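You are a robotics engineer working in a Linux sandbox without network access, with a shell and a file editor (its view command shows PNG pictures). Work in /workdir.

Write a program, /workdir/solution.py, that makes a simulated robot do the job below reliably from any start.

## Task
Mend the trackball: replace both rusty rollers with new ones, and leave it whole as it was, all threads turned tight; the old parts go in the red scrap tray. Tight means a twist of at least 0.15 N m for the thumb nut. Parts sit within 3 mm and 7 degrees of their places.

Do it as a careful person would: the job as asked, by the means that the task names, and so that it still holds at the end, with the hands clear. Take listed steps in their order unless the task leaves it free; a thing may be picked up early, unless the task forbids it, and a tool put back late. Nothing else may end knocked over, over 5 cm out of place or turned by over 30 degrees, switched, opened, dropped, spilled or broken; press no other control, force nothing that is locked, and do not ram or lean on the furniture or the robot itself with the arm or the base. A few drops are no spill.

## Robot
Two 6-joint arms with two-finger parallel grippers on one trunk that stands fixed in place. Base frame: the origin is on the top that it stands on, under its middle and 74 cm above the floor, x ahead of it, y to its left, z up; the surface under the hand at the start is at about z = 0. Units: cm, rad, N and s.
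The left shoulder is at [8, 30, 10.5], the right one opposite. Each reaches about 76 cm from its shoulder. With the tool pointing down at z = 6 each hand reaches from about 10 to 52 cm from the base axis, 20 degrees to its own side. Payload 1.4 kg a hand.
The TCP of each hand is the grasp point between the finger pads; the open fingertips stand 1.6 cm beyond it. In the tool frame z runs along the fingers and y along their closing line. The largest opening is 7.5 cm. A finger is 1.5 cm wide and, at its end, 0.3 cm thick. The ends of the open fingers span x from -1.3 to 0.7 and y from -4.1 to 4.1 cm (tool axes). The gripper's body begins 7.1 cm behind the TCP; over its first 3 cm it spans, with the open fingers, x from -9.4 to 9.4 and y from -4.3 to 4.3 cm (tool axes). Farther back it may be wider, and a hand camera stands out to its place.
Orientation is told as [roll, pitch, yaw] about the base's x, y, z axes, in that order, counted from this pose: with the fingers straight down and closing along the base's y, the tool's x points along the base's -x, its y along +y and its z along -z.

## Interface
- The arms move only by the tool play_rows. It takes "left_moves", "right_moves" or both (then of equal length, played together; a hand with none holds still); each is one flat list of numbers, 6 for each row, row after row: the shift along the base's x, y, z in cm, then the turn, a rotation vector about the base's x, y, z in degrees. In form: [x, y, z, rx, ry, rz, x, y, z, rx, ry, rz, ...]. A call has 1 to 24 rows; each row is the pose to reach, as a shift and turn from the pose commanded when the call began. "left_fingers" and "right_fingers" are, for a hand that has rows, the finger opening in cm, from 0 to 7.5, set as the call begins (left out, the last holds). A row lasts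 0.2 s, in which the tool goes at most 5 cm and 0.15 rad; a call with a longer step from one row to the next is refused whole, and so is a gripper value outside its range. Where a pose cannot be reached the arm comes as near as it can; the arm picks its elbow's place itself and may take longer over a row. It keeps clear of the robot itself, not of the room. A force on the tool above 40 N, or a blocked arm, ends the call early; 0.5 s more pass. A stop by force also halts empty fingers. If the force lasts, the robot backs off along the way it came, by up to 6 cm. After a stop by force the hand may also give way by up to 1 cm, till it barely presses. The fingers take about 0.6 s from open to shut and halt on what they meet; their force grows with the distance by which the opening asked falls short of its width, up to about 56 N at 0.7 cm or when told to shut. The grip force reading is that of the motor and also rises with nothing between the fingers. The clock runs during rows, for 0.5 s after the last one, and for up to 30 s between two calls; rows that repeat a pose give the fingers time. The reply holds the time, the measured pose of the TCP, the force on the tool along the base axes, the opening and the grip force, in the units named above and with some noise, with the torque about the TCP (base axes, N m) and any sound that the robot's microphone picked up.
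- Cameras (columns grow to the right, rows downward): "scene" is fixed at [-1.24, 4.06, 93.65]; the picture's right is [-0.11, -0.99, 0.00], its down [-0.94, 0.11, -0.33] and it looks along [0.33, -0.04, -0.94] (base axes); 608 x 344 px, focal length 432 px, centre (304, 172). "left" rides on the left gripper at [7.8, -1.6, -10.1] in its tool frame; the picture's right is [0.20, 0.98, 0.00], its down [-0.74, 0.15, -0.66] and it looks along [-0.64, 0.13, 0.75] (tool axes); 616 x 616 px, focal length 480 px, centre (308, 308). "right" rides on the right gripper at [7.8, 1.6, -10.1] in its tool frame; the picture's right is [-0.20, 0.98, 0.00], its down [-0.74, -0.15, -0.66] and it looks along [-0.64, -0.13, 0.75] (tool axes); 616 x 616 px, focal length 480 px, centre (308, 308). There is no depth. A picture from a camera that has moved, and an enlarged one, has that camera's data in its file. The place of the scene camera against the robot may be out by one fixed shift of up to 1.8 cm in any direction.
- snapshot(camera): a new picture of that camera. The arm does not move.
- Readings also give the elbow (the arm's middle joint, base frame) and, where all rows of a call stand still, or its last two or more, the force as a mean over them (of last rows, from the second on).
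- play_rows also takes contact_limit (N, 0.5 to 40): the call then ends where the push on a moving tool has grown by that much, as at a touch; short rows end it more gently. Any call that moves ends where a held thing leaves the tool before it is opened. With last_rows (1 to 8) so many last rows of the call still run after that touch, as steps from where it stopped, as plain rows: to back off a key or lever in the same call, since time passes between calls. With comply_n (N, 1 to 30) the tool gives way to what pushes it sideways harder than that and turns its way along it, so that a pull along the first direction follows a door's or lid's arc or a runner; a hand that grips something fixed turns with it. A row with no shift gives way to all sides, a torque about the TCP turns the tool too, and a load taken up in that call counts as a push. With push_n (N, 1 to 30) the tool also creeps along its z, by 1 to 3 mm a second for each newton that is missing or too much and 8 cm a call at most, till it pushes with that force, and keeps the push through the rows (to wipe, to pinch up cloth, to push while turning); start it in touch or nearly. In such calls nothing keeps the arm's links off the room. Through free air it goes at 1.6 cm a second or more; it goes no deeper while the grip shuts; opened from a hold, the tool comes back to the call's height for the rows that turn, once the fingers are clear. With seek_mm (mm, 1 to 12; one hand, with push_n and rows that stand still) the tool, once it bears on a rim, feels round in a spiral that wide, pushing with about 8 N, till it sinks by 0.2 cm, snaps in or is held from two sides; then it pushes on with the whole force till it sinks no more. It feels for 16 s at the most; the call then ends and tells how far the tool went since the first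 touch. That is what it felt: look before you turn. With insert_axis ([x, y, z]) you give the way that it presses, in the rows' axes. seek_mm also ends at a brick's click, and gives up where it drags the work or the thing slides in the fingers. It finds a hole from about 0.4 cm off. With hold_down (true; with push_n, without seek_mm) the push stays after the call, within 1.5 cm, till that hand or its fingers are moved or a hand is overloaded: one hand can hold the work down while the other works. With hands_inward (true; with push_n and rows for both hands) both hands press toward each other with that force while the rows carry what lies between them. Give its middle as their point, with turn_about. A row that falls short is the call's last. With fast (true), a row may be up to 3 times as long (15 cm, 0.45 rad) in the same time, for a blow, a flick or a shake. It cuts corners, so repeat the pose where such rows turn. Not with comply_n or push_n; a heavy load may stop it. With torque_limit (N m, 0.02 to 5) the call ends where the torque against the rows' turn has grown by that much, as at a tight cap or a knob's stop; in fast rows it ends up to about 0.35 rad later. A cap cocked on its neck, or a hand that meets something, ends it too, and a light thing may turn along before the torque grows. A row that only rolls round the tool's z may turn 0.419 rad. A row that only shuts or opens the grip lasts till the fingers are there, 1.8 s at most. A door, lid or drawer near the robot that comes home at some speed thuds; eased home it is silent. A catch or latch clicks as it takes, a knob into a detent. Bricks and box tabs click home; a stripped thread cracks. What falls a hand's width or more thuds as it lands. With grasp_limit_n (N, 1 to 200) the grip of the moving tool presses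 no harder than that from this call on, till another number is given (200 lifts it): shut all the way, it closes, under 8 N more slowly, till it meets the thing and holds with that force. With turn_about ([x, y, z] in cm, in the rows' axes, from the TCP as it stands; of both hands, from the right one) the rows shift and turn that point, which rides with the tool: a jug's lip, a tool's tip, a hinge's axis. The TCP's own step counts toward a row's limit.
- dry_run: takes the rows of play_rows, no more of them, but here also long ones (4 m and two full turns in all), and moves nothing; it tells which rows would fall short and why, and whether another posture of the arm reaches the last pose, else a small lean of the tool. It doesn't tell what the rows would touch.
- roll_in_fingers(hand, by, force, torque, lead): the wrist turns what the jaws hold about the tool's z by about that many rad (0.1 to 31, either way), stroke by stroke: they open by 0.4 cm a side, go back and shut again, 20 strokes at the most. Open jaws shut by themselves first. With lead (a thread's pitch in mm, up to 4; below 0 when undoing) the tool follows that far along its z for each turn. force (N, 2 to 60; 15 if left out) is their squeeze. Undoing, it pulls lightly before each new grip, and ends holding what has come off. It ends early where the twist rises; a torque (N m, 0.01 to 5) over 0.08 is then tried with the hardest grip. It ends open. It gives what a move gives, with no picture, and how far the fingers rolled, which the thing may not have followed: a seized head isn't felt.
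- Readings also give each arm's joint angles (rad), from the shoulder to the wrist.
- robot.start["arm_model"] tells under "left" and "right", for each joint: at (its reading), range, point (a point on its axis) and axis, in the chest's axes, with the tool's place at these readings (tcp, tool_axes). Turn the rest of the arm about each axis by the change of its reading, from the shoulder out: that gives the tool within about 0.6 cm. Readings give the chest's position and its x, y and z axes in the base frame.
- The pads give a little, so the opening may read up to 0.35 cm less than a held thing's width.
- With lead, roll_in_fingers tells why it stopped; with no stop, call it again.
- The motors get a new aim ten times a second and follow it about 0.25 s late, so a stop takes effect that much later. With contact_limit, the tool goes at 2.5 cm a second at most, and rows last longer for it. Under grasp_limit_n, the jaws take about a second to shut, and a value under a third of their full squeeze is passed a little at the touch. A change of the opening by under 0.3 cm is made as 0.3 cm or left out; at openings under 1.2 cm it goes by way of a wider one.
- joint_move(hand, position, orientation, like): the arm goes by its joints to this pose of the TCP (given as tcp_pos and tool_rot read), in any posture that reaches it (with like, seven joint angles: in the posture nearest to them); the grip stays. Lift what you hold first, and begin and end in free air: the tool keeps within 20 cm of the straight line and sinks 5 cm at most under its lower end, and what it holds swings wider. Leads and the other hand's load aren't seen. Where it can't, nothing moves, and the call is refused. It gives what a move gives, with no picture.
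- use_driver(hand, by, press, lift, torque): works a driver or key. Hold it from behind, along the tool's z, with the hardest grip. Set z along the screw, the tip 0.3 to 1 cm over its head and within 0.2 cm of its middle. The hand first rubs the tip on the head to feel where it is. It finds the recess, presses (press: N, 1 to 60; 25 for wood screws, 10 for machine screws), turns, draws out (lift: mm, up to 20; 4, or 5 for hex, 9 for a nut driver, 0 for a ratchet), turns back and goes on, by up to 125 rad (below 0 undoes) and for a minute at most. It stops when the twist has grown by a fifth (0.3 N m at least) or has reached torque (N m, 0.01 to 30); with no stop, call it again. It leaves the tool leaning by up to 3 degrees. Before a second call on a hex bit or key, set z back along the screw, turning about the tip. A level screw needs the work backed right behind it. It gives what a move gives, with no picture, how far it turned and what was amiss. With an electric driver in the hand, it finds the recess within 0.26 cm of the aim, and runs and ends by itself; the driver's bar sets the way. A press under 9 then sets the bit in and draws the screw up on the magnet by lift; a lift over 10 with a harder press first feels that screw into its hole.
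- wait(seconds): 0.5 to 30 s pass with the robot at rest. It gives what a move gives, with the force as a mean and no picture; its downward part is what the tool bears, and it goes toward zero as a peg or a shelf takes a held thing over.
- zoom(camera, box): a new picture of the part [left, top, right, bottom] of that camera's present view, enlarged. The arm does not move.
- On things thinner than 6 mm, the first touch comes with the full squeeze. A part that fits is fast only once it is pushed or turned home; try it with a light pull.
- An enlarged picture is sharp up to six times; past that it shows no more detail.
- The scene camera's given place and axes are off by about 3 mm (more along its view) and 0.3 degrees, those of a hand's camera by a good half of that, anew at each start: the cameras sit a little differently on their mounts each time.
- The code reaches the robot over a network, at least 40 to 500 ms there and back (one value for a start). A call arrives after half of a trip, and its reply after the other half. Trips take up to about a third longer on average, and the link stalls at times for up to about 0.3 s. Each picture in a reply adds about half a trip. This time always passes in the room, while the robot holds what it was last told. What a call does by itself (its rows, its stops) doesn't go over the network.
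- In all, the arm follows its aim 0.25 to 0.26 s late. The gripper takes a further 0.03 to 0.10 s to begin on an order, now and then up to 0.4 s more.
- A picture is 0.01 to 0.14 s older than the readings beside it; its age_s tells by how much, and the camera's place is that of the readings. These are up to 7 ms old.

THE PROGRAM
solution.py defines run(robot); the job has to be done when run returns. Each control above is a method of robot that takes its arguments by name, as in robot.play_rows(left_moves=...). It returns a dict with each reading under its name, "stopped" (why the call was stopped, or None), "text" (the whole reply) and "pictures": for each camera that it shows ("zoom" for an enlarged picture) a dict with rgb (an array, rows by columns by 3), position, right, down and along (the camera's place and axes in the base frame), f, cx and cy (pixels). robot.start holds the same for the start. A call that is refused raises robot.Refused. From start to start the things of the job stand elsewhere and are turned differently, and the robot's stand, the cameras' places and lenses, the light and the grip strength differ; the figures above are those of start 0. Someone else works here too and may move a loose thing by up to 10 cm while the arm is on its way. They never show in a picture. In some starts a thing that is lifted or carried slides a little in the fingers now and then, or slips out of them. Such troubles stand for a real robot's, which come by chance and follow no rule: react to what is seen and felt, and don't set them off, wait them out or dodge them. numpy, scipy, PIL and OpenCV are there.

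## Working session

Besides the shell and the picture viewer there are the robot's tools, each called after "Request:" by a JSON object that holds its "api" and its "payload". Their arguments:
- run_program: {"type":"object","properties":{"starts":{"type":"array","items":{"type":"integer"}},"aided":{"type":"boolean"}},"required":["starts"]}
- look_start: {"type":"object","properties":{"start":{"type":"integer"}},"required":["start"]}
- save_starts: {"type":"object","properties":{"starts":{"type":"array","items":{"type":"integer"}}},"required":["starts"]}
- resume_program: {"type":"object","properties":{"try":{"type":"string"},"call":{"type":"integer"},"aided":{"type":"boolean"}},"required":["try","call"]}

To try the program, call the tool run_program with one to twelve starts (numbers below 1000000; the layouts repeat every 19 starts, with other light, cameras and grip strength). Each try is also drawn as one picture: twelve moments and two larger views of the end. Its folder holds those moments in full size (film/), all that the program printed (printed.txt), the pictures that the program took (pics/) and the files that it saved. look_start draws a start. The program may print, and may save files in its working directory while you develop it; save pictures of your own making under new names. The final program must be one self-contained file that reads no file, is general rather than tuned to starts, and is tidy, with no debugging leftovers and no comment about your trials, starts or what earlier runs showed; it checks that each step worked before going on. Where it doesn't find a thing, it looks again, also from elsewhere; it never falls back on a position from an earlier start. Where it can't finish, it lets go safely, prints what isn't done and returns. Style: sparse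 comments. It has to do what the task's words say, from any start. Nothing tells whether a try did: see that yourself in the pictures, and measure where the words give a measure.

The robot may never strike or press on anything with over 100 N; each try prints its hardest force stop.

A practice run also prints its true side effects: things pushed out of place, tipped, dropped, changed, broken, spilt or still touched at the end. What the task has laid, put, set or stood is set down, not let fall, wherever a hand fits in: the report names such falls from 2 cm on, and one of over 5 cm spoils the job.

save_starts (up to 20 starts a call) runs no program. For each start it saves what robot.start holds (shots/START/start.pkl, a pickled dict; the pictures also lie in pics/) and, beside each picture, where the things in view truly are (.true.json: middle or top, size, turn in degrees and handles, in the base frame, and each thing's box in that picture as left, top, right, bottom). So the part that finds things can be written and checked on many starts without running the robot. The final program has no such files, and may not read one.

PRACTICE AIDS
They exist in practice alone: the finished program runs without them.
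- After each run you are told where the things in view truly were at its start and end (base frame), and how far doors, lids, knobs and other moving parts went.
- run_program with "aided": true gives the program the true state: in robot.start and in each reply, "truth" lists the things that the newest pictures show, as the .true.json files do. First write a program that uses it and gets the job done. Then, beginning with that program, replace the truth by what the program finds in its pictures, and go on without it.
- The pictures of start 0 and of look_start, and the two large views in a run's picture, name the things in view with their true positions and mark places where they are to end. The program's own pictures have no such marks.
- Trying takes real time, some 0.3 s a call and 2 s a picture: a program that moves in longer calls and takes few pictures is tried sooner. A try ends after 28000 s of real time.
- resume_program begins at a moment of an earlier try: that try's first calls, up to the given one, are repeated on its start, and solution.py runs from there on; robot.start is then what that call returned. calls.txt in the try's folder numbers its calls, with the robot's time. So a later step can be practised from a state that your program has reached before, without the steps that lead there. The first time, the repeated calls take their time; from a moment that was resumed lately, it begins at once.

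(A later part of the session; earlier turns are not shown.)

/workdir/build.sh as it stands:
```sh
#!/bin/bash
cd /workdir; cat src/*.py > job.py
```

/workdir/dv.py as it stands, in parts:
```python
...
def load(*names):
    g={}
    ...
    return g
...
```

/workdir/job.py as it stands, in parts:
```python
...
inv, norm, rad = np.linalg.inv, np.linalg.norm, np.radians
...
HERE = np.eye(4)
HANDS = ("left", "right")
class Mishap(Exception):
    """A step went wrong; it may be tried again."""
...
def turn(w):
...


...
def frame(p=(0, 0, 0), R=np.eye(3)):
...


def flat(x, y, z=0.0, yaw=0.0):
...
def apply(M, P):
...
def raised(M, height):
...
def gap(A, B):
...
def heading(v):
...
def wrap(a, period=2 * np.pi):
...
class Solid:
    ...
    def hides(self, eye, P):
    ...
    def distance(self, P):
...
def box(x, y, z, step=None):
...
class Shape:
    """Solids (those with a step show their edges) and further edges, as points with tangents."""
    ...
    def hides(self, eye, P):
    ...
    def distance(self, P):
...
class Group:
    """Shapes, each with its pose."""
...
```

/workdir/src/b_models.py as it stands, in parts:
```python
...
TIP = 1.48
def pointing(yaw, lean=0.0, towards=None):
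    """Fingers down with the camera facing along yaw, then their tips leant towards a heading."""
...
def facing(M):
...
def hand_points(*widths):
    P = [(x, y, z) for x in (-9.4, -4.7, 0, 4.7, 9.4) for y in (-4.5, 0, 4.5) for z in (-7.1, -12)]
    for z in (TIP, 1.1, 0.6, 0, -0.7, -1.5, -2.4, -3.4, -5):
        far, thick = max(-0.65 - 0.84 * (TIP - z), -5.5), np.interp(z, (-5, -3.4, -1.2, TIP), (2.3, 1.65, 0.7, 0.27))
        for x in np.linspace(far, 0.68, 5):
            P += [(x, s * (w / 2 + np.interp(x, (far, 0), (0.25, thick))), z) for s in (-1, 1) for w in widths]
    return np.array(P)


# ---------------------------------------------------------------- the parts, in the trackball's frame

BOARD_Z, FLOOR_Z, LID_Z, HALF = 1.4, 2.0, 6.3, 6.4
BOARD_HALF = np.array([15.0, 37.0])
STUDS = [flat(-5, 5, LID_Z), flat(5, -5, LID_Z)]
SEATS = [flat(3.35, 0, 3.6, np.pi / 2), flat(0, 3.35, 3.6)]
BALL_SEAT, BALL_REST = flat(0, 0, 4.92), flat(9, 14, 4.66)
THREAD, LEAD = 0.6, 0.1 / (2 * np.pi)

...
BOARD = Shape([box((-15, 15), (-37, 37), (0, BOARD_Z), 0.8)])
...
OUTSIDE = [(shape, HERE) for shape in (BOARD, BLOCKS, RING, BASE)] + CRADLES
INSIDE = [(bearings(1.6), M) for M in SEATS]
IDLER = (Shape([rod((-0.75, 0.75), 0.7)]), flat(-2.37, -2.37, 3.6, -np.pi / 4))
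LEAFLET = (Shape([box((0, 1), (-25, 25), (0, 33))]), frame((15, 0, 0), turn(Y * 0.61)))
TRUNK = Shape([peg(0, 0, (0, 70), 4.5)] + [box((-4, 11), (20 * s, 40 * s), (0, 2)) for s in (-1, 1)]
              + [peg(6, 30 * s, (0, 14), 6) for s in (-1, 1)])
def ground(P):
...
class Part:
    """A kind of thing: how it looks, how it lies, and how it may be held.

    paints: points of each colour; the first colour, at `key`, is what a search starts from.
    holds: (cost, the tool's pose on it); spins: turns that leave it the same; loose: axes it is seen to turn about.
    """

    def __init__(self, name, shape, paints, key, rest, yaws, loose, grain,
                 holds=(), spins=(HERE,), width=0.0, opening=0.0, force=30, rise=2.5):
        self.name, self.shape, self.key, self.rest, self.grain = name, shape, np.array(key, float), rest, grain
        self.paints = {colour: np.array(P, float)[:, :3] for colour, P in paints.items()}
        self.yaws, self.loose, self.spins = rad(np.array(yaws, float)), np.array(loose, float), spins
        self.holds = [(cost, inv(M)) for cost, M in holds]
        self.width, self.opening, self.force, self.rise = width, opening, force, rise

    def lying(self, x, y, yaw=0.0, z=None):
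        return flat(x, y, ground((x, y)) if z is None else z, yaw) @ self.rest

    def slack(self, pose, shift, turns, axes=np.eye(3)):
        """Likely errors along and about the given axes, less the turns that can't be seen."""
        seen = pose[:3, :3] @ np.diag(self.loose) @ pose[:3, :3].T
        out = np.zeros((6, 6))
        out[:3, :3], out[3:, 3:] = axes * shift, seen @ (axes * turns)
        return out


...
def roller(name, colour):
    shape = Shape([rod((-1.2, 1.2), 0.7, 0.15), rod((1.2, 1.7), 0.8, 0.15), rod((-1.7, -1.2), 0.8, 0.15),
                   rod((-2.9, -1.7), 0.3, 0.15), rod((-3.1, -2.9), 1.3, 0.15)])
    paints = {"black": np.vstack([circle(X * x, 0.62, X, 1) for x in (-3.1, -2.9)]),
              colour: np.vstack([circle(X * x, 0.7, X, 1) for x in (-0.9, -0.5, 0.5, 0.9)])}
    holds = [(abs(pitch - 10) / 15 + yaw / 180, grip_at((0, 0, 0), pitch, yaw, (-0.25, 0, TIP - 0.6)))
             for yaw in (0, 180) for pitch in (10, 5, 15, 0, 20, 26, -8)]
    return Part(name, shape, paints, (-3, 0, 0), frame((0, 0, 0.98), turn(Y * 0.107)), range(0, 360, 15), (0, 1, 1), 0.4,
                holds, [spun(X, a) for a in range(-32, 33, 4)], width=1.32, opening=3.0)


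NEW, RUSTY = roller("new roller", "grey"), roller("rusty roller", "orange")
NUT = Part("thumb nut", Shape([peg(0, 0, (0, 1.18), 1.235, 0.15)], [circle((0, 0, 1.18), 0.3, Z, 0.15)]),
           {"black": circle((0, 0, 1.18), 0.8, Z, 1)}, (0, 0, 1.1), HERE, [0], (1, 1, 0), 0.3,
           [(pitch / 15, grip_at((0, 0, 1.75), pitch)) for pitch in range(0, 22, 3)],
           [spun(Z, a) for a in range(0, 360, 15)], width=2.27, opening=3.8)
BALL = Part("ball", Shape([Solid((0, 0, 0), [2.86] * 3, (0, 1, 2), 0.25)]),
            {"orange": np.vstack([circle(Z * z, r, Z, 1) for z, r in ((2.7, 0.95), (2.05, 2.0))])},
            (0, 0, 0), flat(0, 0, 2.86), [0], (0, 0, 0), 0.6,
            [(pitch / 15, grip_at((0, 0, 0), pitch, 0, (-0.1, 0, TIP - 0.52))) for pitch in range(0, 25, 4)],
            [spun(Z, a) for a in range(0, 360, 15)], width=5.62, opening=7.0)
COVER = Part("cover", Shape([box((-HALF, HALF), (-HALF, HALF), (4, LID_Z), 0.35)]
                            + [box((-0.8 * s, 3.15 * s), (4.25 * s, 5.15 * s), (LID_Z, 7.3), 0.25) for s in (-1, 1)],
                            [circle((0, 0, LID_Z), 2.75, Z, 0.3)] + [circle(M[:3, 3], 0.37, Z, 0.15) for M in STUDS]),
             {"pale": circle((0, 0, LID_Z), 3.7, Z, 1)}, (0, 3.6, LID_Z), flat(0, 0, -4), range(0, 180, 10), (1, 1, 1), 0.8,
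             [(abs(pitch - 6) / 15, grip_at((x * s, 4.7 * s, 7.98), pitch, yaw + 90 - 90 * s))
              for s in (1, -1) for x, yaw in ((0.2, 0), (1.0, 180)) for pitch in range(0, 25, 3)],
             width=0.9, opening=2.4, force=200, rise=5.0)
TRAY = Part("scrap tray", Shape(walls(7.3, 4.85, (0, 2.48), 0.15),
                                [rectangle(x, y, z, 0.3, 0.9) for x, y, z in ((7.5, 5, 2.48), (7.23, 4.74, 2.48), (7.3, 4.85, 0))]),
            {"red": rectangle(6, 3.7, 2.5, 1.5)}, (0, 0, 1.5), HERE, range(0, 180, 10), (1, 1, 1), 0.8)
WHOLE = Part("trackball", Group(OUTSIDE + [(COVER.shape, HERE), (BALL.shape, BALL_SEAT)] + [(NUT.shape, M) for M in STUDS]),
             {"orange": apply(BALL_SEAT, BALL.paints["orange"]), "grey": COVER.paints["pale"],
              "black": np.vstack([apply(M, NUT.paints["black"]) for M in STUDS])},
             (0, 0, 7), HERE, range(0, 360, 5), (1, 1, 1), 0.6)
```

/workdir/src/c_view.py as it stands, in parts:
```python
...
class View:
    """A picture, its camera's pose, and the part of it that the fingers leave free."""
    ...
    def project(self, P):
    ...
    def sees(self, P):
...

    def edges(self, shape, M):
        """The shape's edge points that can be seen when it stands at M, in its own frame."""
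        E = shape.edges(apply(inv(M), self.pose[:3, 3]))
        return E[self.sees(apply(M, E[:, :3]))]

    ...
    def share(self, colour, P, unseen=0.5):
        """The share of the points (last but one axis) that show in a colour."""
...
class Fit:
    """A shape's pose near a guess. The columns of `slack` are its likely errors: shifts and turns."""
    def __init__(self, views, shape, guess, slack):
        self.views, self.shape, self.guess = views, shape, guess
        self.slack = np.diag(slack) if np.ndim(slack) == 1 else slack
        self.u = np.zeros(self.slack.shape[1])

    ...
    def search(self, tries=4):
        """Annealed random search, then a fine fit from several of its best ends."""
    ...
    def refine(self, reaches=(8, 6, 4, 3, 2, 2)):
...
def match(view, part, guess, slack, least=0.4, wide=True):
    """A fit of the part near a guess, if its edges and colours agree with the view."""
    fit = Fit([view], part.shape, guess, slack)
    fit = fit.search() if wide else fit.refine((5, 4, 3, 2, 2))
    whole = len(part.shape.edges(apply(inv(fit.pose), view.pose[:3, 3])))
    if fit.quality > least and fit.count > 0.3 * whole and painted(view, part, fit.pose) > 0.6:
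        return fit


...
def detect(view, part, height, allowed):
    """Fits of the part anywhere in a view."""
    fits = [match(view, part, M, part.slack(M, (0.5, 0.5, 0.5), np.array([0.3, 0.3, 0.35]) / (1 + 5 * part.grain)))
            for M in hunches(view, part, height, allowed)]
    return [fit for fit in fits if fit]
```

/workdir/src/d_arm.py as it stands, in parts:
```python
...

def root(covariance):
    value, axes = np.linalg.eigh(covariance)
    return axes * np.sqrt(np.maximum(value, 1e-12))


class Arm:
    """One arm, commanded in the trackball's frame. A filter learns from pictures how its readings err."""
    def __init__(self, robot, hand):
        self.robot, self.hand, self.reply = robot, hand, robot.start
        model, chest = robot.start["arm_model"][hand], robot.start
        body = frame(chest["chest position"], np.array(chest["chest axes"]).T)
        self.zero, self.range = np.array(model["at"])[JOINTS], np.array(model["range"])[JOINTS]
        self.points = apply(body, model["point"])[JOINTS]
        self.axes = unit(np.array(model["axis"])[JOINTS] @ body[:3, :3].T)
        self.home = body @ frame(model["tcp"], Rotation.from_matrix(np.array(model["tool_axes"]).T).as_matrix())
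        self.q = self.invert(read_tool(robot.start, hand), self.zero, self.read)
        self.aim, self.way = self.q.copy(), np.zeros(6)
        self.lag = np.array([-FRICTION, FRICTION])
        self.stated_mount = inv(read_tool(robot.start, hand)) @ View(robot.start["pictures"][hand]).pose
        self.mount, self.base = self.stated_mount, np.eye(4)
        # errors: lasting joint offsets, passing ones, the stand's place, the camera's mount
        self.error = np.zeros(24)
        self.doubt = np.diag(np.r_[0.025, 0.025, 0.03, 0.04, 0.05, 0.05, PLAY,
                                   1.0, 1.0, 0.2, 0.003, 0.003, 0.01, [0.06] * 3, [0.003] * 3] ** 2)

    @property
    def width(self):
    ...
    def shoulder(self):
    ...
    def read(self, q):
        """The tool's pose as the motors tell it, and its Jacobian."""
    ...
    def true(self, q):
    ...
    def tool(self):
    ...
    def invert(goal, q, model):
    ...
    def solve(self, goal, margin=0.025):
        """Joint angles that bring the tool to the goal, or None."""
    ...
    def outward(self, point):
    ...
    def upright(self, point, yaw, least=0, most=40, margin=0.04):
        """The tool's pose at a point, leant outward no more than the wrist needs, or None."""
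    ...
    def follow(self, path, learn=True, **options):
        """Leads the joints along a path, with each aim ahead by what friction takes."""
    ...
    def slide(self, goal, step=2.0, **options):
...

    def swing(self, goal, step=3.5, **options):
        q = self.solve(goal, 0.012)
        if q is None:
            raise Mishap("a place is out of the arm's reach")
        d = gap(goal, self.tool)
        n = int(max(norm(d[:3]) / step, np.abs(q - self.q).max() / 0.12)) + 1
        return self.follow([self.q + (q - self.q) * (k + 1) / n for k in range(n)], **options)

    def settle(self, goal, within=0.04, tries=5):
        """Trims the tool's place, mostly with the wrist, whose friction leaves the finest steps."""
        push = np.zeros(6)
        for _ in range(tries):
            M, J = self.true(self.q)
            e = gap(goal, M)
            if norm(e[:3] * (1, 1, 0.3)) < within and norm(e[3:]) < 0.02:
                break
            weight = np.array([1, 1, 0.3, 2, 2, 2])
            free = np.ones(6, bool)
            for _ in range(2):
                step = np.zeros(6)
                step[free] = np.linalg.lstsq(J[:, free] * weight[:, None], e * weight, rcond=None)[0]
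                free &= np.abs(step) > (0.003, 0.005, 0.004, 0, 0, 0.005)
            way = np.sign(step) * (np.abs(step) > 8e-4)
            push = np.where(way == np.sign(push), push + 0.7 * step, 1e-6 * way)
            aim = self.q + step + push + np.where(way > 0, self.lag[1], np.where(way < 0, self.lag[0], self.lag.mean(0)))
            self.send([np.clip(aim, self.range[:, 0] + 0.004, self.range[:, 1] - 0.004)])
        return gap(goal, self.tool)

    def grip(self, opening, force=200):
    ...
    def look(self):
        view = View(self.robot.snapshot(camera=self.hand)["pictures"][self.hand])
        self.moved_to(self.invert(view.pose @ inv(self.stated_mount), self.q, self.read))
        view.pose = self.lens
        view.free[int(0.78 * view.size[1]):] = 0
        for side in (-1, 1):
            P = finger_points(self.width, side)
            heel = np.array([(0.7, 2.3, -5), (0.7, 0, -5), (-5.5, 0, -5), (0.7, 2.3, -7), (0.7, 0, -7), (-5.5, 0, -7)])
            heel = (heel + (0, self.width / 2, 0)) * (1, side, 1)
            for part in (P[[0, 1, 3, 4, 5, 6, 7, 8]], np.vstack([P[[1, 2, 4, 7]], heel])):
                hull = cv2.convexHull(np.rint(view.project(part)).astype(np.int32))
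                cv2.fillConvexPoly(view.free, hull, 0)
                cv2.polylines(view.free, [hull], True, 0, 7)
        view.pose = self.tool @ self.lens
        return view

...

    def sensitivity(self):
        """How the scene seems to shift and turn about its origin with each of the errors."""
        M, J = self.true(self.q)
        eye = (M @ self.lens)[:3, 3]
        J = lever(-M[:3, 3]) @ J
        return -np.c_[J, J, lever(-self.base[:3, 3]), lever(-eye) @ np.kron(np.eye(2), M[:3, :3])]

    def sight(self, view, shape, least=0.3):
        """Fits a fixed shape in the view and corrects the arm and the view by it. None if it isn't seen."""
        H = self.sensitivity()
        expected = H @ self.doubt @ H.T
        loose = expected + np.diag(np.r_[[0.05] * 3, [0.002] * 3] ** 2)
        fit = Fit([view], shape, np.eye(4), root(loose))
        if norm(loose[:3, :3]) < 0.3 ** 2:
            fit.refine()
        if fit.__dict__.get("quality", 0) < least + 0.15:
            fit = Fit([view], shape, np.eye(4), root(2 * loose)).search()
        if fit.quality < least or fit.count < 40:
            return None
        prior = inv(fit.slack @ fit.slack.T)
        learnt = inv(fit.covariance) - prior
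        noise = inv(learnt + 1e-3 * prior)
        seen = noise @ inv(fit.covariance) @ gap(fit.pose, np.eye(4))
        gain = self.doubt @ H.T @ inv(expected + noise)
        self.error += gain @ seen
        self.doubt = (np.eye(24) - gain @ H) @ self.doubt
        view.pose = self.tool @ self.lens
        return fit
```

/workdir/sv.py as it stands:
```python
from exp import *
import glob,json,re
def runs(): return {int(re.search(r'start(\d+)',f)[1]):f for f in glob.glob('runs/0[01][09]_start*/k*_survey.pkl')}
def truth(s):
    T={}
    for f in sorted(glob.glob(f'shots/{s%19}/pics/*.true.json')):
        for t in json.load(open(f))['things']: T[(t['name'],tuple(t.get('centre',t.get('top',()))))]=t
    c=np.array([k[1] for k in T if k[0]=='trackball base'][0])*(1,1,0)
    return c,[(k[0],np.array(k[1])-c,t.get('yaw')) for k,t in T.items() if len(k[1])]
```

```bash
cd /workdir; python - <<'E'
import re
p='src/b_models.py'; s=open(p).read()
s=s.replace('''    return np.array(P)


# ---------------------------------------------------------------- the parts''','''    return np.array(P)


HAND = Shape([box((-9.4, 9.4), (-5, 5), (-26, -7)), box((-5.5, 1), (-5.5, 5.5), (-7, TIP))])


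# ---------------------------------------------------------------- the parts''')
s=s.replace('''    holds: (cost, the tool's pose on it); spins: turns that leave it the same; loose: axes it is seen to turn about.
    """''','''    holds: (cost, the tool's pose on it); spins: turns that leave it the same; loose: axes it is seen to turn about.
    rise: how far it is lifted straight up; stops: heights at which it is lined up on its way into a seat.
    """''')
s=s.replace('''holds=(), spins=(HERE,), width=0.0, opening=0.0, force=30, rise=2.5):''','''holds=(), spins=(HERE,), width=0.0, opening=0.0, force=30, rise=2.5, seats=(), stops=()):''')
s=s.replace('''self.width, self.opening, self.force, self.rise = width, opening, force, rise
''','''self.width, self.opening, self.force, self.rise = width, opening, force, rise
        self.seats, self.stops = seats, stops
''')
s=s.replace('''    def slack(self, pose''','''    def off(self, pose, place):
        """How far a pose lies from a place, and by what angle that can be seen."""
        turned = [np.arccos(np.clip(pose[:3, k] @ place[:3, k], -1, 1)) for k in range(3) if np.delete(self.loose, k).all()]
        return norm(pose[:3, 3] - place[:3, 3]), max(turned, default=0.0)

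    def slack(self, pose''')
s=s.replace("width=1.32, opening=3.0)","width=1.32, opening=2.8,\n                seats=SEATS, stops=(1.0, 0.5, 0.2))")
s=s.replace("width=2.27, opening=3.8)","width=2.27, opening=3.7, seats=STUDS, stops=(0.7, 0.25))")
s=s.replace("width=5.62, opening=7.0)","width=5.62, opening=7.0, rise=3.5,\n            seats=(BALL_SEAT, BALL_REST), stops=(0.9,))")
s=s.replace("width=0.9, opening=2.4, force=200, rise=5.0)","width=0.9, opening=2.4, force=200, rise=5.0, seats=(HERE,), stops=(3.2, 1.4, 1.1, 0.6))")
s=s.replace("THREAD, LEAD = 0.6,","THREAD, LEAD = 0.56,")
open(p,'w').write(s)

p='src/d_arm.py'; s=open(p).read()
a=s.index('    def swing('); b=s.index('    def settle(')
s=s[:a]+'''    def lifted(self, q, height):
        """The same posture with the tool at least so high, leant outward where the wrist needs it."""
        M = self.true(q)[0]
        higher = self.invert(raised(M, max(height - M[2, 3], 0)), q, self.true)
        return np.clip(q if higher is None else higher, self.range[:, 0] + 0.02, self.range[:, 1] - 0.02)

    def above(self, goal, height):
        q = self.solve(goal, 0.0)
        if q is None:
            raise Mishap("a place is out of the arm's reach")
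        return self.lifted(q, goal[2, 3] + height)

'''+s[b:]
s=s.replace('''def root(covariance):''','''def blend(a, b, step=0.12):
    n = int(np.abs((b - a) * (1.4, 1.4, 1.2, 1, 1, 0.9)).max() / step) + 1
    return [a + (b - a) * (k + 1) / n for k in range(n)]


def root(covariance):''')
s=s.replace('''    def sensitivity(self):''','''    def allow(self, shift, angle):
        """Allows that the board may have been pushed so far."""
        self.doubt[12:18, 12:18] += np.diag(np.array([shift, shift, 0, 0, 0, angle]) ** 2)

    def sensitivity(self):''')
s=s.replace('''        if fit.__dict__.get("quality", 0) < least + 0.15:''','''        if fit.quality < least + 0.15:''')
s=s.replace('''        self.mount, self.base = self.stated_mount, np.eye(4)
''','''        self.mount, self.base, self.calibrated = self.stated_mount, np.eye(4), False
        self.parked = self.solve(frame((25, 33 * np.sign(self.points[0, 1]), 15), pointing(0, 0.1)))
''') if False else s
s=s.replace("self.mount, self.base = self.stated_mount, np.eye(4)","self.mount, self.base, self.calibrated = self.stated_mount, np.eye(4), False")
s=s.replace('''[0.06] * 3, [0.003] * 3] ** 2)
''','''[0.06] * 3, [0.003] * 3] ** 2)
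        self.parked = self.above(frame((25, 33 * np.sign(self.points[0, 1]), 10), pointing(0)), 5)
''')
open(p,'w').write(s)

p='src/c_view.py'; s=open(p).read()
s=s.replace("self.u = np.zeros(self.slack.shape[1])","self.u, self.quality = np.zeros(self.slack.shape[1]), 0.0")
s=s.replace('''    def edges(self, shape, M):
        """The shape's edge points that can''','''    def block(self, points, margin=7):
        hull = cv2.convexHull(np.rint(self.project(points)).astype(np.int32))
        cv2.fillConvexPoly(self.free, hull, 0)
        cv2.polylines(self.free, [hull], True, 0, margin)

    def edges(self, shape, M):
        """The shape's edge points that can''')
open(p,'w').write(s)
p='src/d_arm.py'; s=open(p).read()
s=s.replace('''            for part in (P[[0, 1, 3, 4, 5, 6, 7, 8]], np.vstack([P[[1, 2, 4, 7]], heel])):
                hull = cv2.convexHull(np.rint(view.project(part)).astype(np.int32))
                cv2.fillConvexPoly(view.free, hull, 0)
                cv2.polylines(view.free, [hull], True, 0, 7)
''','''            view.block(P[[0, 1, 3, 4, 5, 6, 7, 8]])
            view.block(np.vstack([P[[1, 2, 4, 7]], heel]))
''')
open(p,'w').write(s)
E
cat > src/e_bench.py <<'E'


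# ---------------------------------------------------------------- keeping track of the bench

def grid(xs, ys):
    return np.stack(np.meshgrid(xs, ys), -1).reshape(-1, 2).astype(float)


CELLS = grid(np.arange(-14, 14.1), np.arange(-36, 36.1))
CELLS = np.c_[CELLS, np.full(len(CELLS), BOARD_Z)]


class Thing:
    """A part and its pose. Seated things serve as landmarks; a lost one has to be found before it is used."""

    def __init__(self, part, pose=None):
        self.part, self.pose = part, pose
        self.seated, self.lost = pose is not None, pose is None

    def seen_at(self, pose):
        self.pose, self.lost, self.seated = pose, False, False
        for seat in self.part.seats:
            if self.part is NUT:
                seat = raised(seat, np.clip(pose[2, 3] - LID_Z, 0, THREAD))
            shift, angle = self.part.off(pose, seat)
            if shift < 0.25 and angle < 0.08:
                self.pose, self.seated = seat, True

    def at(self, seat):
        return self.seated and norm(self.pose[:2, 3] - seat[:2, 3]) < 0.3


class Bench:
    """What is known of the things, the looks that keep it true, and safe ways for the arms between them."""

    def __init__(self, robot):
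        self.robot, self.arms = robot, [Arm(robot, hand) for hand in HANDS]
        self.arm = self.load = self.held = None
        self.scene, self.clutter = HERE, np.full(len(CELLS), 0.3)
        self.cover, self.ball, self.tray = Thing(COVER, HERE), Thing(BALL, BALL_SEAT), Thing(TRAY)
        self.nuts, self.rusty = [Thing(NUT, M) for M in STUDS], [Thing(RUSTY, M) for M in SEATS]
        self.new = [Thing(NEW), Thing(NEW)]
        self.things = [self.cover, self.ball, self.tray] + self.nuts + self.rusty + self.new

    def shapes(self, but=None, seated=(True, False)):
        things = [t for t in self.things if t is not but and not t.lost and t.seated in seated
                  and not (self.cover.seated and t.seated and t.part in (NEW, RUSTY))]
        items = [(t.part.shape, t.pose) for t in things]
        if True in seated:
            items += OUTSIDE + ([] if self.cover.seated else INSIDE)
        return items + ([IDLER] if False in seated and not self.cover.seated else [])

    def height(self, P):
        """The height of what a loose thing would lie on."""
        z = np.where(np.abs(P[:, :2]).max(1) < HALF, FLOOR_Z, ground(P))
        for thing, half, top in ((self.tray, (7.3, 4.85), TRAY_FLOOR), (self.cover, (HALF, HALF), LID_Z)):
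            if not thing.lost and thing is not self.load:
                z[np.all(np.abs(apply(inv(thing.pose), P)[:, :2]) < half, 1)] = thing.pose[2, 3] + top
        return z

    def room(self, arm, but, P):
        """How far points are from all that an arm must not touch."""
        others = [(HAND, a.true(a.parked)[0]) for a in self.arms if a is not arm]
        group = Group(self.shapes(but) + others + [LEAFLET, (TRUNK, arm.base)])
        return np.minimum(group.distance(P.reshape(-1, 3)).reshape(P.shape[:-1]), P[..., 2])

    def travel(self, goal, opening=None):
        """Takes the working arm to joint angles, no higher than it must."""
        arm, best = self.arm, None
        points = hand_points(arm.width, opening or arm.width)
        if self.load:
            points = np.vstack([points, apply(self.held, self.load.part.shape.skin)])
        for height in np.arange(min(arm.tool[2, 3], arm.true(goal)[0][2, 3]), 19, 1.5):
            level = [arm.lifted(q, height) for q in [arm.q] + blend(arm.q, goal)]
            path = blend(arm.q, level[0], 0.04) + level + level[-1:] + blend(level[-1], goal, 0.04)
            room = self.room(arm, self.load, np.array([apply(arm.true(q)[0], points) for q in level])).min(1)
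            cost = np.sum(np.maximum(1.6 - room, 0) ** 2) + 0.1 * height
            if best is None or cost < best[0]:
                best = cost, path
            if room.min() > 1.6:
                break
        if not arm.follow(best[1], opening=opening):
            raise Mishap("the arm was stopped on its way")

    def rest(self):
        if self.arm and np.abs(self.arm.q - self.arm.parked).max() > 0.1:
            self.travel(self.arm.parked)

    def use(self, arm):
        if arm is not self.arm:
            self.rest()
            self.arm = arm
        if not arm.calibrated:
            for twist in (0, 0.8, -0.8):
                self.peer((0, 0), twist, 14 if twist else 16, needed=True)
            arm.calibrated = True

    def peer(self, point, twist=0.0, height=13, needed=False):
        """A hand picture of a place from high up, or None if the hand can't get there."""
        arm = self.arm
        yaw = arm.outward(point) + twist
        for back in (3, 6, 9):
            spot = np.r_[point[:2] - back * flat(0, 0, 0, arm.outward(point))[:2, 0], height]
            goal = arm.upright(spot, yaw, 4)
            if goal is not None and self.room(arm, self.load, apply(goal, hand_points(arm.width))).min() > 2.5:
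                self.travel(arm.solve(goal))
                return self.look(needed=needed)

    def look(self, but=None, needed=False):
        """A hand picture, whose landmarks correct the arm; its screens are all things but one."""
        arm = self.arm
        view = arm.look()
        if self.load:
            self.load.pose = arm.tool @ self.held
        view.screens = Group(self.shapes(but, (False,)) + [(t.part.shape, t.pose) for t in [but] if t and t is not self.load][:0])
        landmarks = Group(self.shapes(but, (True,)))
        if not arm.sight(view, landmarks) and needed:
            arm.allow(1.5, 0.05)
            if not arm.sight(view, landmarks, 0.4):
                self.follow_board()
                raise Mishap("the trackball was not where it had been")
        if self.load:
            self.load.pose = arm.tool @ self.held
        view.screens = Group(self.shapes(but or self.load))
        self.note_clutter(view)
        return view

    def note_clutter(self, view):
        seen = view.sees(CELLS + 0.05 * Z) & (norm(CELLS - view.pose[:3, 3], axis=1) < view.f / 12)
        seen &= ~Group(self.shapes(None, (False,))).hides(view.pose[:3, 3], CELLS)
        self.clutter[seen] += 0.6 * (1 - view.share("bare", CELLS[seen, None]) - self.clutter[seen])

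    def scene_view(self, centre=None, half=13):
        """The scene camera's picture, enlarged round a place if one is given, less the robot's arms."""
        view = View(self.robot.snapshot(camera="scene")["pictures"]["scene"] if centre is None
                    else self.robot.start["pictures"]["scene"])
        view.pose = self.scene @ view.pose
        if centre is not None:
            uv = view.project(np.c_[centre + half * grid((-1, 1), (-1, 1)), [2] * 4])
            corners = np.r_[np.clip(uv.min(0), 0, view.size - 20), np.clip(uv.max(0), 20, view.size)]
            view = View(self.robot.zoom(camera="scene", box=[int(c) for c in corners])["pictures"]["zoom"])
            view.pose = self.scene @ view.pose
        for arm in self.arms:
            for solid in HAND.solids:
                view.block(apply(arm.tool, solid.skin()), 1)
        view.screens = Group(self.shapes())
        return view

    def rebase(self, pose):
        """Takes a pose, as the scene camera sees it, for the trackball's own."""
        self.scene = inv(pose) @ self.scene
        for arm in self.arms:
            arm.base = inv(pose) @ arm.base

    def find_board(self):
        view = self.scene_view()
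        view.screens = Group([])
        fits = detect(view, WHOLE, lambda P: np.zeros(len(P)), lambda P: norm(P[:, :2] - (33, 0), axis=1) < 24)
        if not fits:
            raise Mishap("the trackball is not to be seen")
        self.rebase(max(fits, key=lambda fit: fit.quality).pose)

    def follow_board(self):
        self.rest()
        view = self.scene_view()
        view.screens = Group([])
        fit = Fit([view], Group(self.shapes(None, (True,))), HERE, np.array([4, 4, 0.2, 0.003, 0.003, 0.15])).search(8)
        if fit.quality > 0.4 and norm(gap(fit.pose, HERE) * (1, 1, 0, 0, 0, 20)) > 0.8:
            self.rebase(flat(*fit.pose[:2, 3], 0, heading(fit.pose[:3, 0])))
            for arm in self.arms:
                arm.allow(0.5, 0.02)
                arm.calibrated = False

    def outlooks(self, near):
        """Pictures in which to search, the handiest first."""
        if near is not None and self.arm:
            for twist in (0, 1.3, -1.3):
                yield self.peer(near, twist)
        self.rest()
        tiles = [self.scene_view(centre) for centre in grid((-13, 6), (-26, -4, 18))]
        for view in tiles:
            view.screens = Group(self.shapes(None, (False,)))
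        fit = Fit(tiles, Group(self.shapes(None, (True,))), HERE, np.r_[0.2, 0.2, 0.3, [0.004] * 3]).refine((5, 3, 2))
        self.scene = inv(fit.pose) @ self.scene
        for view in tiles:
            view.pose = inv(fit.pose) @ view.pose
            view.screens = Group(self.shapes())
            self.note_clutter(view)
        yield from tiles
        for twist in (0, 1.4, -1.4):
            for point in np.array([(-14, -26), (-16, -10), (0, -14), (6, -28), (10, -4), (0, 0),
                                   (8, 10), (-4, 12), (-16, 6), (-12, 24), (4, 26)], float):
                if not self.load:
                    self.use(min(self.arms, key=lambda arm: norm(arm.shoulder[:2] - point)))
                yield self.peer(point, twist)

    def spot(self, view, thing):
        """The best fit of a thing anywhere in a view, other than on its twin."""
        part = thing.part
        twins = [t.pose[:3, 3] for t in self.things if t.part is part and t is not thing and not t.lost]

        def allowed(P):
            return (np.abs(P[:, 0] + 8) < 25) & (np.abs(P[:, 1]) < 44)

        view.screens = Group(self.shapes(thing))
        fits = [fit for fit in detect(view, part, self.height, allowed)
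                if fit.quality > 0.5 and all(norm(fit.pose[:3, 3] - p) > 2 for p in twins)]
        return max(fits, key=lambda fit: fit.quality * min(fit.share, 0.7) ** 0.3, default=None)

    def hunt(self, *things):
        """Searches for those of the things that are lost."""
        lost = [t for t in things if t.lost]
        if not lost:
            return
        for view in self.outlooks(None if lost[0].pose is None else lost[0].pose[:2, 3]):
            for thing in list(lost) if view else ():
                fit = self.spot(view, thing)
                if fit:
                    thing.seen_at(fit.pose)
                    lost.remove(thing)
            if not lost:
                return
        raise Mishap(f"a {lost[0].part.name} is not to be found")

    def locate(self, thing, needed=False):
        """Measures a thing's pose from where the hand is."""
        part, guess = thing.part, thing.pose
        view = self.look(thing, needed)
        fit = match(view, part, guess, part.slack(guess, (0.35, 0.35, 0.25), np.array([0.2, 0.2, 0.3]) / (1 + 5 * part.grain)))
        if not fit or fit.quality < 0.5:
            fit = self.spot(view, thing) or fit
        if not fit:
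            thing.lost, thing.seated = True, False
            raise Mishap(f"a {part.name} is not where it was")
        thing.seen_at(fit.pose)
        if not thing.seated:
            thing.lost = True
            level = part.lying(*fit.pose[:2, 3], heading(fit.pose[:3, 0]), self.height(fit.pose[None, :3, 3])[0])
            thing.lost = False
            shift, angle = part.off(fit.pose, level)
            if shift < 0.3 and angle < 0.07:
                thing.pose = Fit([view], part.shape, level, part.slack(level, (0.2, 0.2, 0.08), (0.012, 0.012, 0.1))).refine((3, 2, 2)).pose
        return fit

    def check_load(self, needed=False):
        """Measures how the load sits in the hand."""
        arm, thing = self.arm, self.load
        part, view = thing.part, self.look(needed=needed)
        view.screens = Group([])
        slack = part.slack(thing.pose, (0.1, 0.04, 0.1), (0.015, 0.03, 0.015), arm.tool[:3, :3])
        still = match(view, part, thing.pose, slack, 0.3, wide=False)
        slid = match(view, part, thing.pose, 4 * slack, 0.3)
        fit = slid if slid and (not still or slid.quality > still.quality + 0.04) else still
        if not fit or arm.width < 0.6 * part.width:
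            raise Mishap(f"a {part.name} is not properly in the hand")
        thing.pose, self.held = fit.pose, inv(arm.tool) @ fit.pose
        return fit
E
python - <<'E'
p='/workdir/src/e_bench.py'; s=open(p).read()
s=s.replace('''        view.screens = Group(self.shapes(but, (False,)) + [(t.part.shape, t.pose) for t in [but] if t and t is not self.load][:0])
''','''        view.screens = Group(self.shapes(None, (False,)) + ([(but.part.shape, but.pose)] if but else []))
''')
open(p,'w').write(s)
p='/workdir/src/c_view.py'; s=open(p).read()
s=s.replace('''    whole = len(part.shape.edges(apply(inv(fit.pose), view.pose[:3, 3])))
    if fit.quality > least and fit.count > 0.3 * whole and''','''    fit.share = fit.count / len(part.shape.edges(apply(inv(fit.pose), view.pose[:3, 3])))
    if fit.quality > least and fit.share > 0.25 and''')
s=s.replace("part.slack(M, (0.5, 0.5, 0.5), np.array([0.3, 0.3, 0.35]) / (1 + 5 * part.grain))","part.slack(M, (0.6, 0.6, 0.6), np.array([0.4, 0.4, 0.35]) / (1 + 5 * part.grain))")
open(p,'w').write(s)
p='/workdir/src/b_models.py'; s=open(p).read()
s=s.replace("BOARD_Z, FLOOR_Z, LID_Z, HALF = 1.4, 2.0, 6.3, 6.4","BOARD_Z, FLOOR_Z, LID_Z, HALF, TRAY_FLOOR = 1.4, 2.0, 6.3, 6.4, 0.3")
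open(p,'w').write(s)
E
cat > src/f_job.py <<'E'


# ---------------------------------------------------------------- the job

class Job(Bench):
    """The steps of the repair. Each starts from what is known, so it can be begun again after a mishap."""

    def stance(self, arm, thing, held, places):
        """The best of the (cost, pose) places for a thing so held, as (cost, pose, spin), or None."""
        part = thing.part
        options = [(cost, pose, spin) for cost, pose in places for spin in part.spins]
        tools = np.array([pose @ spin for _, pose, spin in options]) @ inv(held)
        twist = np.array([abs(wrap(facing(M) - arm.outward(M[:3, 3]))) for M in tools])
        lean = np.arccos(np.clip(-tools[:, 2, 2], -1, 1))
        costs = np.array([o[0] for o in options]) + 2 * lean + 0.1 * twist ** 2
        keep = np.flatnonzero((twist < 2.1) & (lean < 0.7) & (norm(tools[:, :2, 3] - arm.shoulder[:2], axis=1) < 58))
        keep = keep[np.argsort(costs[keep])[:300]]
        if not len(keep):
            return None
        points = hand_points(part.width, part.opening)
        room = self.room(arm, thing, np.array([apply(M, points) for M in tools[keep]]))
        wanted = np.interp(points[:, 2], (-7, 0, TIP), (1.6, 0.6, 0.3))
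        costs[keep] += 4 * np.maximum(1 - room / wanted, 0).max(1) ** 2
        keep = keep[room.min(1) > -0.1]
        for k in keep[np.argsort(costs[keep])]:
            if all(arm.solve(raised(tools[k], h), 0.05) is not None for h in (min(part.rise, 4.5), 0)):
                return costs[k], options[k][1], options[k][2]

    def plan(self, thing, places, holds=None):
        """How to take a thing so that it can be put at one of the places: (cost, arm, held, spin), or None."""
        best = None
        for arm in self.arms:
            for cost, held in holds or thing.part.holds:
                cost += 0.3 * (arm is not self.arm)
                take = (not best or cost < best[0]) and self.stance(arm, thing, held, [(cost, thing.pose)])
                give = take and (not best or take[0] < best[0]) and self.stance(arm, thing, held, places)
                if give and (not best or take[0] + give[0] < best[0]):
                    best = take[0] + give[0], arm, held, take[2]
        return best

    def vacant(self, thing, places, margin, most=16):
        """The best of the (cost, pose) places at which a thing has room."""
        skin, poses = thing.part.shape.skin, np.array([pose for _, pose in places])
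        group = Group([item for item in self.shapes(thing) if item[0] is not BOARD] + [LEAFLET])
        P = skin @ poses[:, :3, :3].transpose(0, 2, 1) + poses[:, None, :3, 3]
        room = group.distance(P.reshape(-1, 3)).reshape(len(poses), -1).min(1)
        costs = np.array([cost for cost, _ in places]) + 2 * np.maximum(1 - room / margin, 0) ** 2
        for k, pose in enumerate(poses):
            under = thing.part.shape.bounds.distance(apply(inv(pose), CELLS)) < 1.2
            costs[k] += 0.3 * np.sum(self.clutter[under] ** 3)
        return [(costs[k], poses[k]) for k in np.argsort(costs) if room[k] > 0.3][:most]

    def spots(self, thing):
        """Free places on the board at which to leave a thing."""
        part = thing.part
        if part is COVER:
            places = [(0.04 * abs(x + 2) + 0.03 * abs(y), part.lying(x, y))
                      for x, y in grid(range(-8, 9), np.r_[-30:-14, 15:31]) if (x + y) % 2 == 0]
            return self.vacant(thing, places, 1.5)
        points = [p for p in grid(range(-12, 12, 2), range(-30, 31, 2)) if np.abs(p).max() > 10]
        if part is NUT:
            return self.vacant(thing, [(0.03 * norm(p - thing.pose[:2, 3]), part.lying(*p)) for p in points], 3.5)
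        right = self.arms[1]
        places = [(0.03 * norm(p - (-10, -6)), part.lying(*p, right.outward(p))) for p in points if p[1] < 8]
        return [(cost + 0.2 * abs(twist), pose @ inv(part.rest) @ flat(0, 0, 0, twist) @ part.rest)
                for cost, pose in self.vacant(thing, places, 4.5, 6) for twist in (0, -0.8, 0.8, -1.55, 1.55)]

    def tray_spots(self, thing):
        places = []
        for x, y in grid(np.arange(-4.5, 4.6, 1.5), (-1.5, 0, 1.5)):
            p = apply(self.tray.pose, (x, y, TRAY_FLOOR + 0.1))
            overhang = ground(p + np.sign(p) * (1.5, 1.5, 0)) < p[2] - 1
            for yaw in np.arange(4) * np.pi / 2 + heading(self.tray.pose[:3, 0]):
                centred = RUSTY.lying(p[0], p[1], yaw, p[2]) @ frame(0.7 * X)
                places.append((3 * overhang + 0.3 * abs(abs(x) - 3) / 3, centred))
        self.clutter[self.tray.part.shape.bounds.distance(apply(inv(self.tray.pose), CELLS)) < 1] = 0
        return self.vacant(thing, places, 1.6, 30)

    def take(self, thing, places, holds=None):
        """Picks a thing up so that it can be put at one of the places."""
        part = thing.part
        for _ in range(3):
            self.hunt(thing)
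            plan, before = self.plan(thing, places, holds), thing.pose
            if not plan:
                raise Mishap(f"no hand can get at a {part.name}")
            _, arm, held, spin = plan
            self.use(arm)
            grasp = spin @ inv(held)
            self.travel(arm.above(thing.pose @ grasp, 4.5), part.opening)
            self.locate(thing, thing.seated)
            if np.dot(part.off(thing.pose, before), (1, 4)) < 0.7:
                break
        for height in (2.0, 0.5):
            before = thing.pose
            self.descend(thing.pose @ grasp, height, 0.08)
            self.locate(thing)
            if np.dot(part.off(thing.pose, before), (1, 3)) > 1.2:
                raise Mishap(f"a {part.name} has moved")
        self.descend(thing.pose @ grasp, 0, 0.05)
        if abs(arm.grip(0, part.force) - part.width) > 0.4 and abs(arm.grip(0, part.force) - part.width) > 0.4:
            raise Mishap(f"the fingers missed a {part.name}")
        self.lift(thing, thing.pose @ spin)

    def lift(self, thing, pose):
        arm = self.arm
        self.load, self.held, thing.seated = thing, inv(arm.tool) @ pose, False
        top = raised(arm.tool, thing.part.rise)
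        arm.slide(raised(arm.tool, 1.0), 0.4)
        arm.slide(top, 1.0)
        self.check_load()

    def descend(self, goal, height, within):
        goal = raised(goal, height)
        if not self.arm.slide(goal, 0.7):
            raise Mishap("the hand was stopped on its way down")
        return self.arm.settle(goal, within)

    def line_up(self, places, stops):
        """Brings the load over the best of the places and down by stages. Gives its pose there."""
        arm, thing = self.arm, self.load
        choice = self.stance(arm, thing, self.held, places)
        if not choice:
            raise Mishap(f"a {thing.part.name} can't be put down as it is held")
        pose = choice[1] @ choice[2]
        self.travel(arm.above(pose @ inv(self.held), thing.part.rise))
        self.check_load(needed=bool(stops))
        for height in stops:
            self.descend(pose @ inv(self.held), height, 0.04)
            self.check_load()
        return choice[1], pose

    def let_go(self, pose):
        arm, thing = self.arm, self.load
        thing.pose, self.load = pose, None
        arm.grip(max(thing.part.opening, arm.width + 1))
        arm.slide(raised(arm.tool, 2.5), 0.8)
        self.locate(thing)

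    def put(self, places, stops=()):
        place, pose = self.line_up(places, stops)
        goal = raised(pose @ inv(self.held), -0.05)
        self.arm.slide(goal, 0.5)
        self.let_go(place)

    def set_aside(self, thing):
        if self.load is not thing:
            self.take(thing, self.spots(thing))
        self.put(self.spots(thing))

    def seat(self, thing, seat, holds=None):
        if not thing.at(seat):
            if self.load is not thing:
                self.take(thing, [(0, seat)], holds)
            self.put([(0, seat)], thing.part.stops)
        if not thing.at(seat):
            raise Mishap(f"a {thing.part.name} does not sit right")

    def in_tray(self, thing):
        return not thing.lost and thing is not self.load and np.all(
            np.abs(apply(inv(self.tray.pose) @ thing.pose, -0.7 * X)) < (7, 4.6, 3))

    def scrap(self, roller):
        self.hunt(self.tray, roller)
        if not self.in_tray(roller):
            if self.load is not roller:
                self.take(roller, self.tray_spots(roller))
            self.peer(self.tray.pose[:2, 3], 0, 9)
            self.locate(self.tray)
            self.put(self.tray_spots(roller))
        if not self.in_tray(roller):
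            raise Mishap("a rusty roller is not in the tray")

    def fit_roller(self):
        """Seats one new roller, held with its disc toward the camera; one that lies the wrong way is turned first."""
        holds = NEW.holds[:len(NEW.holds) // 2]
        seats = [seat for seat in SEATS if not any(roller.at(seat) for roller in self.new)]
        rollers = [roller for roller in self.new if not roller.seated]
        if self.load:
            choices = [(self.stance(self.arm, self.load, self.held, [(0, seat)]), self.load, seat) for seat in seats]
        else:
            self.hunt(rollers[0] if all(roller.lost for roller in rollers) else self.cover)
            rollers = [roller for roller in rollers if not roller.lost]
            choices = [(self.plan(roller, [(0, seat)], holds), roller, seat) for seat in seats for roller in rollers]
        choices = [(plan[0] + (seat is SEATS[1]), roller, seat) for plan, roller, seat in choices if plan]
        if choices:
            self.seat(*min(choices, key=lambda choice: choice[0])[1:], holds)
        else:
            self.set_aside(self.load or rollers[0])
            self.fit_roller()
E
./build.sh; cat > t4.py <<'E'
from sv import *
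import sys
def bench(s):
    class R: start=pickle.load(open(f'/workdir/shots/{s}/start.pkl','rb'))
    j=Job(R); c,T=truth(s); j.rebase(frame(c)); 
    k=0
    for n,p,y in T:
        if n=='scrap tray': j.tray.seen_at(flat(p[0],p[1],1.4,rad(y)))
        if n=='new roller':
            M=flat(p[0],p[1],p[2],rad(y+YAW))@frame(R=turn(Y*.107))@frame(.7*X); M[2,3]=max(M[2,3],ground(M[:3,3])+.9); j.new[k].seen_at(M); k+=1
    j.clutter[:]=0
    return j
YAW=0
def show(j,t,p,places):
    if not p: return 'NONE'
    c,arm,held,spin=p; g=j.stance(arm,t,held,places); M=t.pose@spin@inv(held); N=g[1]@g[2]@inv(held)
    f=lambda M:'y%d l%d'%(np.degrees(facing(M)),np.degrees(np.arccos(-M[2,2])))
    return '%.1f %s %s>%s@(%.0f,%.0f)'%(c,arm.hand[0],f(M),f(N),*g[1][:2,3])
if __name__=='__main__':
  for s in map(int,sys.argv[1:]):
    j=bench(s); t0=time.time(); out=[]
    for n in j.nuts:
        pl=j.spots(n); n.seen_at(pl[0][1]); out.append('nut(%.0f,%.0f)'%tuple(n.pose[:2,3]))
    pl=j.spots(j.cover); p=j.plan(j.cover,pl); out.append('cover '+show(j,j.cover,p,pl)); j.cover.seen_at(j.stance(p[1],j.cover,p[2],pl)[1])
    pl=[(0,BALL_REST)]; out.append('ball '+show(j,j.ball,j.plan(j.ball,pl),pl)); j.ball.seen_at(BALL_REST)
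    for r in j.rusty:
        pl=j.tray_spots(r); p=j.plan(r,pl); out.append('rusty '+show(j,r,p,pl))
        if p: r.seen_at(j.stance(p[1],r,p[2],pl)[1])
    print(s,' | '.join(out),'%.0fs'%(time.time()-t0)); out=[]; t0=time.time()
    for r in j.new:
        if r.lost: continue
        for k,seat in enumerate(SEATS): out.append('AB'[k]+' '+show(j,r,j.plan(r,[(0,seat)],NEW.holds[:7]),[(0,seat)]))
        pl=j.spots(r); out.append('relay '+show(j,r,j.plan(r,pl),pl)+'\n    ')
    print('    ',' | '.join(out),'%.0fs'%(time.time()-t0))
E
python t4.py 0 2 5 10 11
```

```text
0 nut(-12,4) | nut(4,-12) | cover 1.4 l y0 l3>y0 l3@(-2,22) | ball 1.4 l y-45 l0>y-45 l0@(9,14) | rusty 1.1 r y90 l10>y41 l3@(-12,-29) | rusty 2.0 r y0 l10>y41 l3@(-12,-26) 3s
     A 2.2 r y4 l5>y90 l10@(3,0) | B 1.1 l y5 l1>y0 l4@(0,3) | relay 1.3 l y5 l3>y9 l3@(-12,-6)
     | A 1.2 r y-56 l3>y90 l10@(3,0) | B 1.3 r y-56 l3>y0 l10@(0,3) | relay 1.0 r y-56 l3>y55 l3@(-12,-6)
     1s
2 nut(-12,4) | nut(0,-12) | cover 1.2 l y0 l0>y0 l0@(-2,16) | ball 1.4 l y-45 l0>y-14 l0@(9,14) | rusty 1.0 r y90 l10>y0 l3@(9,-26) | rusty 1.1 r y0 l10>y0 l3@(9,-20) 7s
     A 2.2 r y-260 l5>y90 l10@(3,0) | B 2.3 r y-260 l5>y0 l10@(0,3) | relay 2.0 r y-260 l5>y67 l3@(-12,-6)
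     | A NONE | B 1.3 l y-142 l4>y0 l4@(0,3) | relay 1.5 l y-142 l5>y-21 l3@(-12,-6)
     1s
5 nut(-12,4) | nut(-2,-12) | cover 1.3 l y0 l0>y0 l0@(-2,16) | ball 1.4 l y-90 l0>y-30 l0@(9,14) | rusty 1.1 r y90 l10>y0 l3@(9,-26) | rusty 1.1 r y0 l10>y0 l3@(9,-20) 2s
     A 1.3 r y-248 l1>y90 l4@(3,0) | B 1.3 r y-248 l1>y0 l4@(0,3) | relay 1.1 r y-248 l3>y58 l3@(-12,-6)
     | A 1.4 r y-265 l5>y90 l10@(3,0) | B 1.4 r y-265 l5>y0 l10@(0,3) | relay 1.1 r y-265 l5>y58 l3@(-12,-6)
     1s
10 nut(-12,4) | nut(0,-12) | cover 1.2 l y0 l0>y0 l0@(-2,16) | ball 1.4 l y-45 l0>y-14 l0@(9,14) | rusty 1.7 r y90 l12>y0 l3@(9,-26) | rusty 1.7 r y0 l12>y0 l3@(9,-20) 8s
     A 2.1 r y-22 l1>y90 l12@(3,0) | B 1.1 l y-22 l1>y0 l4@(0,3) | relay 1.2 r y-22 l1>y59 l1@(-12,-6)
     | A NONE | B 1.1 l y-127 l3>y0 l10@(0,3) | relay 1.3 l y-127 l3>y12 l3@(-12,-8)
     1s
11 nut(-12,4) | nut(0,-12) | cover 1.4 l y0 l6>y0 l6@(-2,22) | ball 3.4 l y-135 l0>y-90 l0@(9,14) | rusty 1.1 r y90 l10>y0 l3@(9,-26) | rusty 1.1 r y0 l10>y0 l3@(9,-20) 2s
     A 2.1 r y80 l5>y90 l10@(3,0) | B 1.5 l y80 l1>y0 l4@(0,3) | relay 1.6 l y80 l3>y3 l3@(-12,-6)
     | A 2.0 r y-225 l20>y90 l10@(3,0) | B 1.9 r y-225 l20>y0 l10@(0,3) | relay 1.7 r y-225 l20>y49 l3@(-12,-6)
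     2s
```

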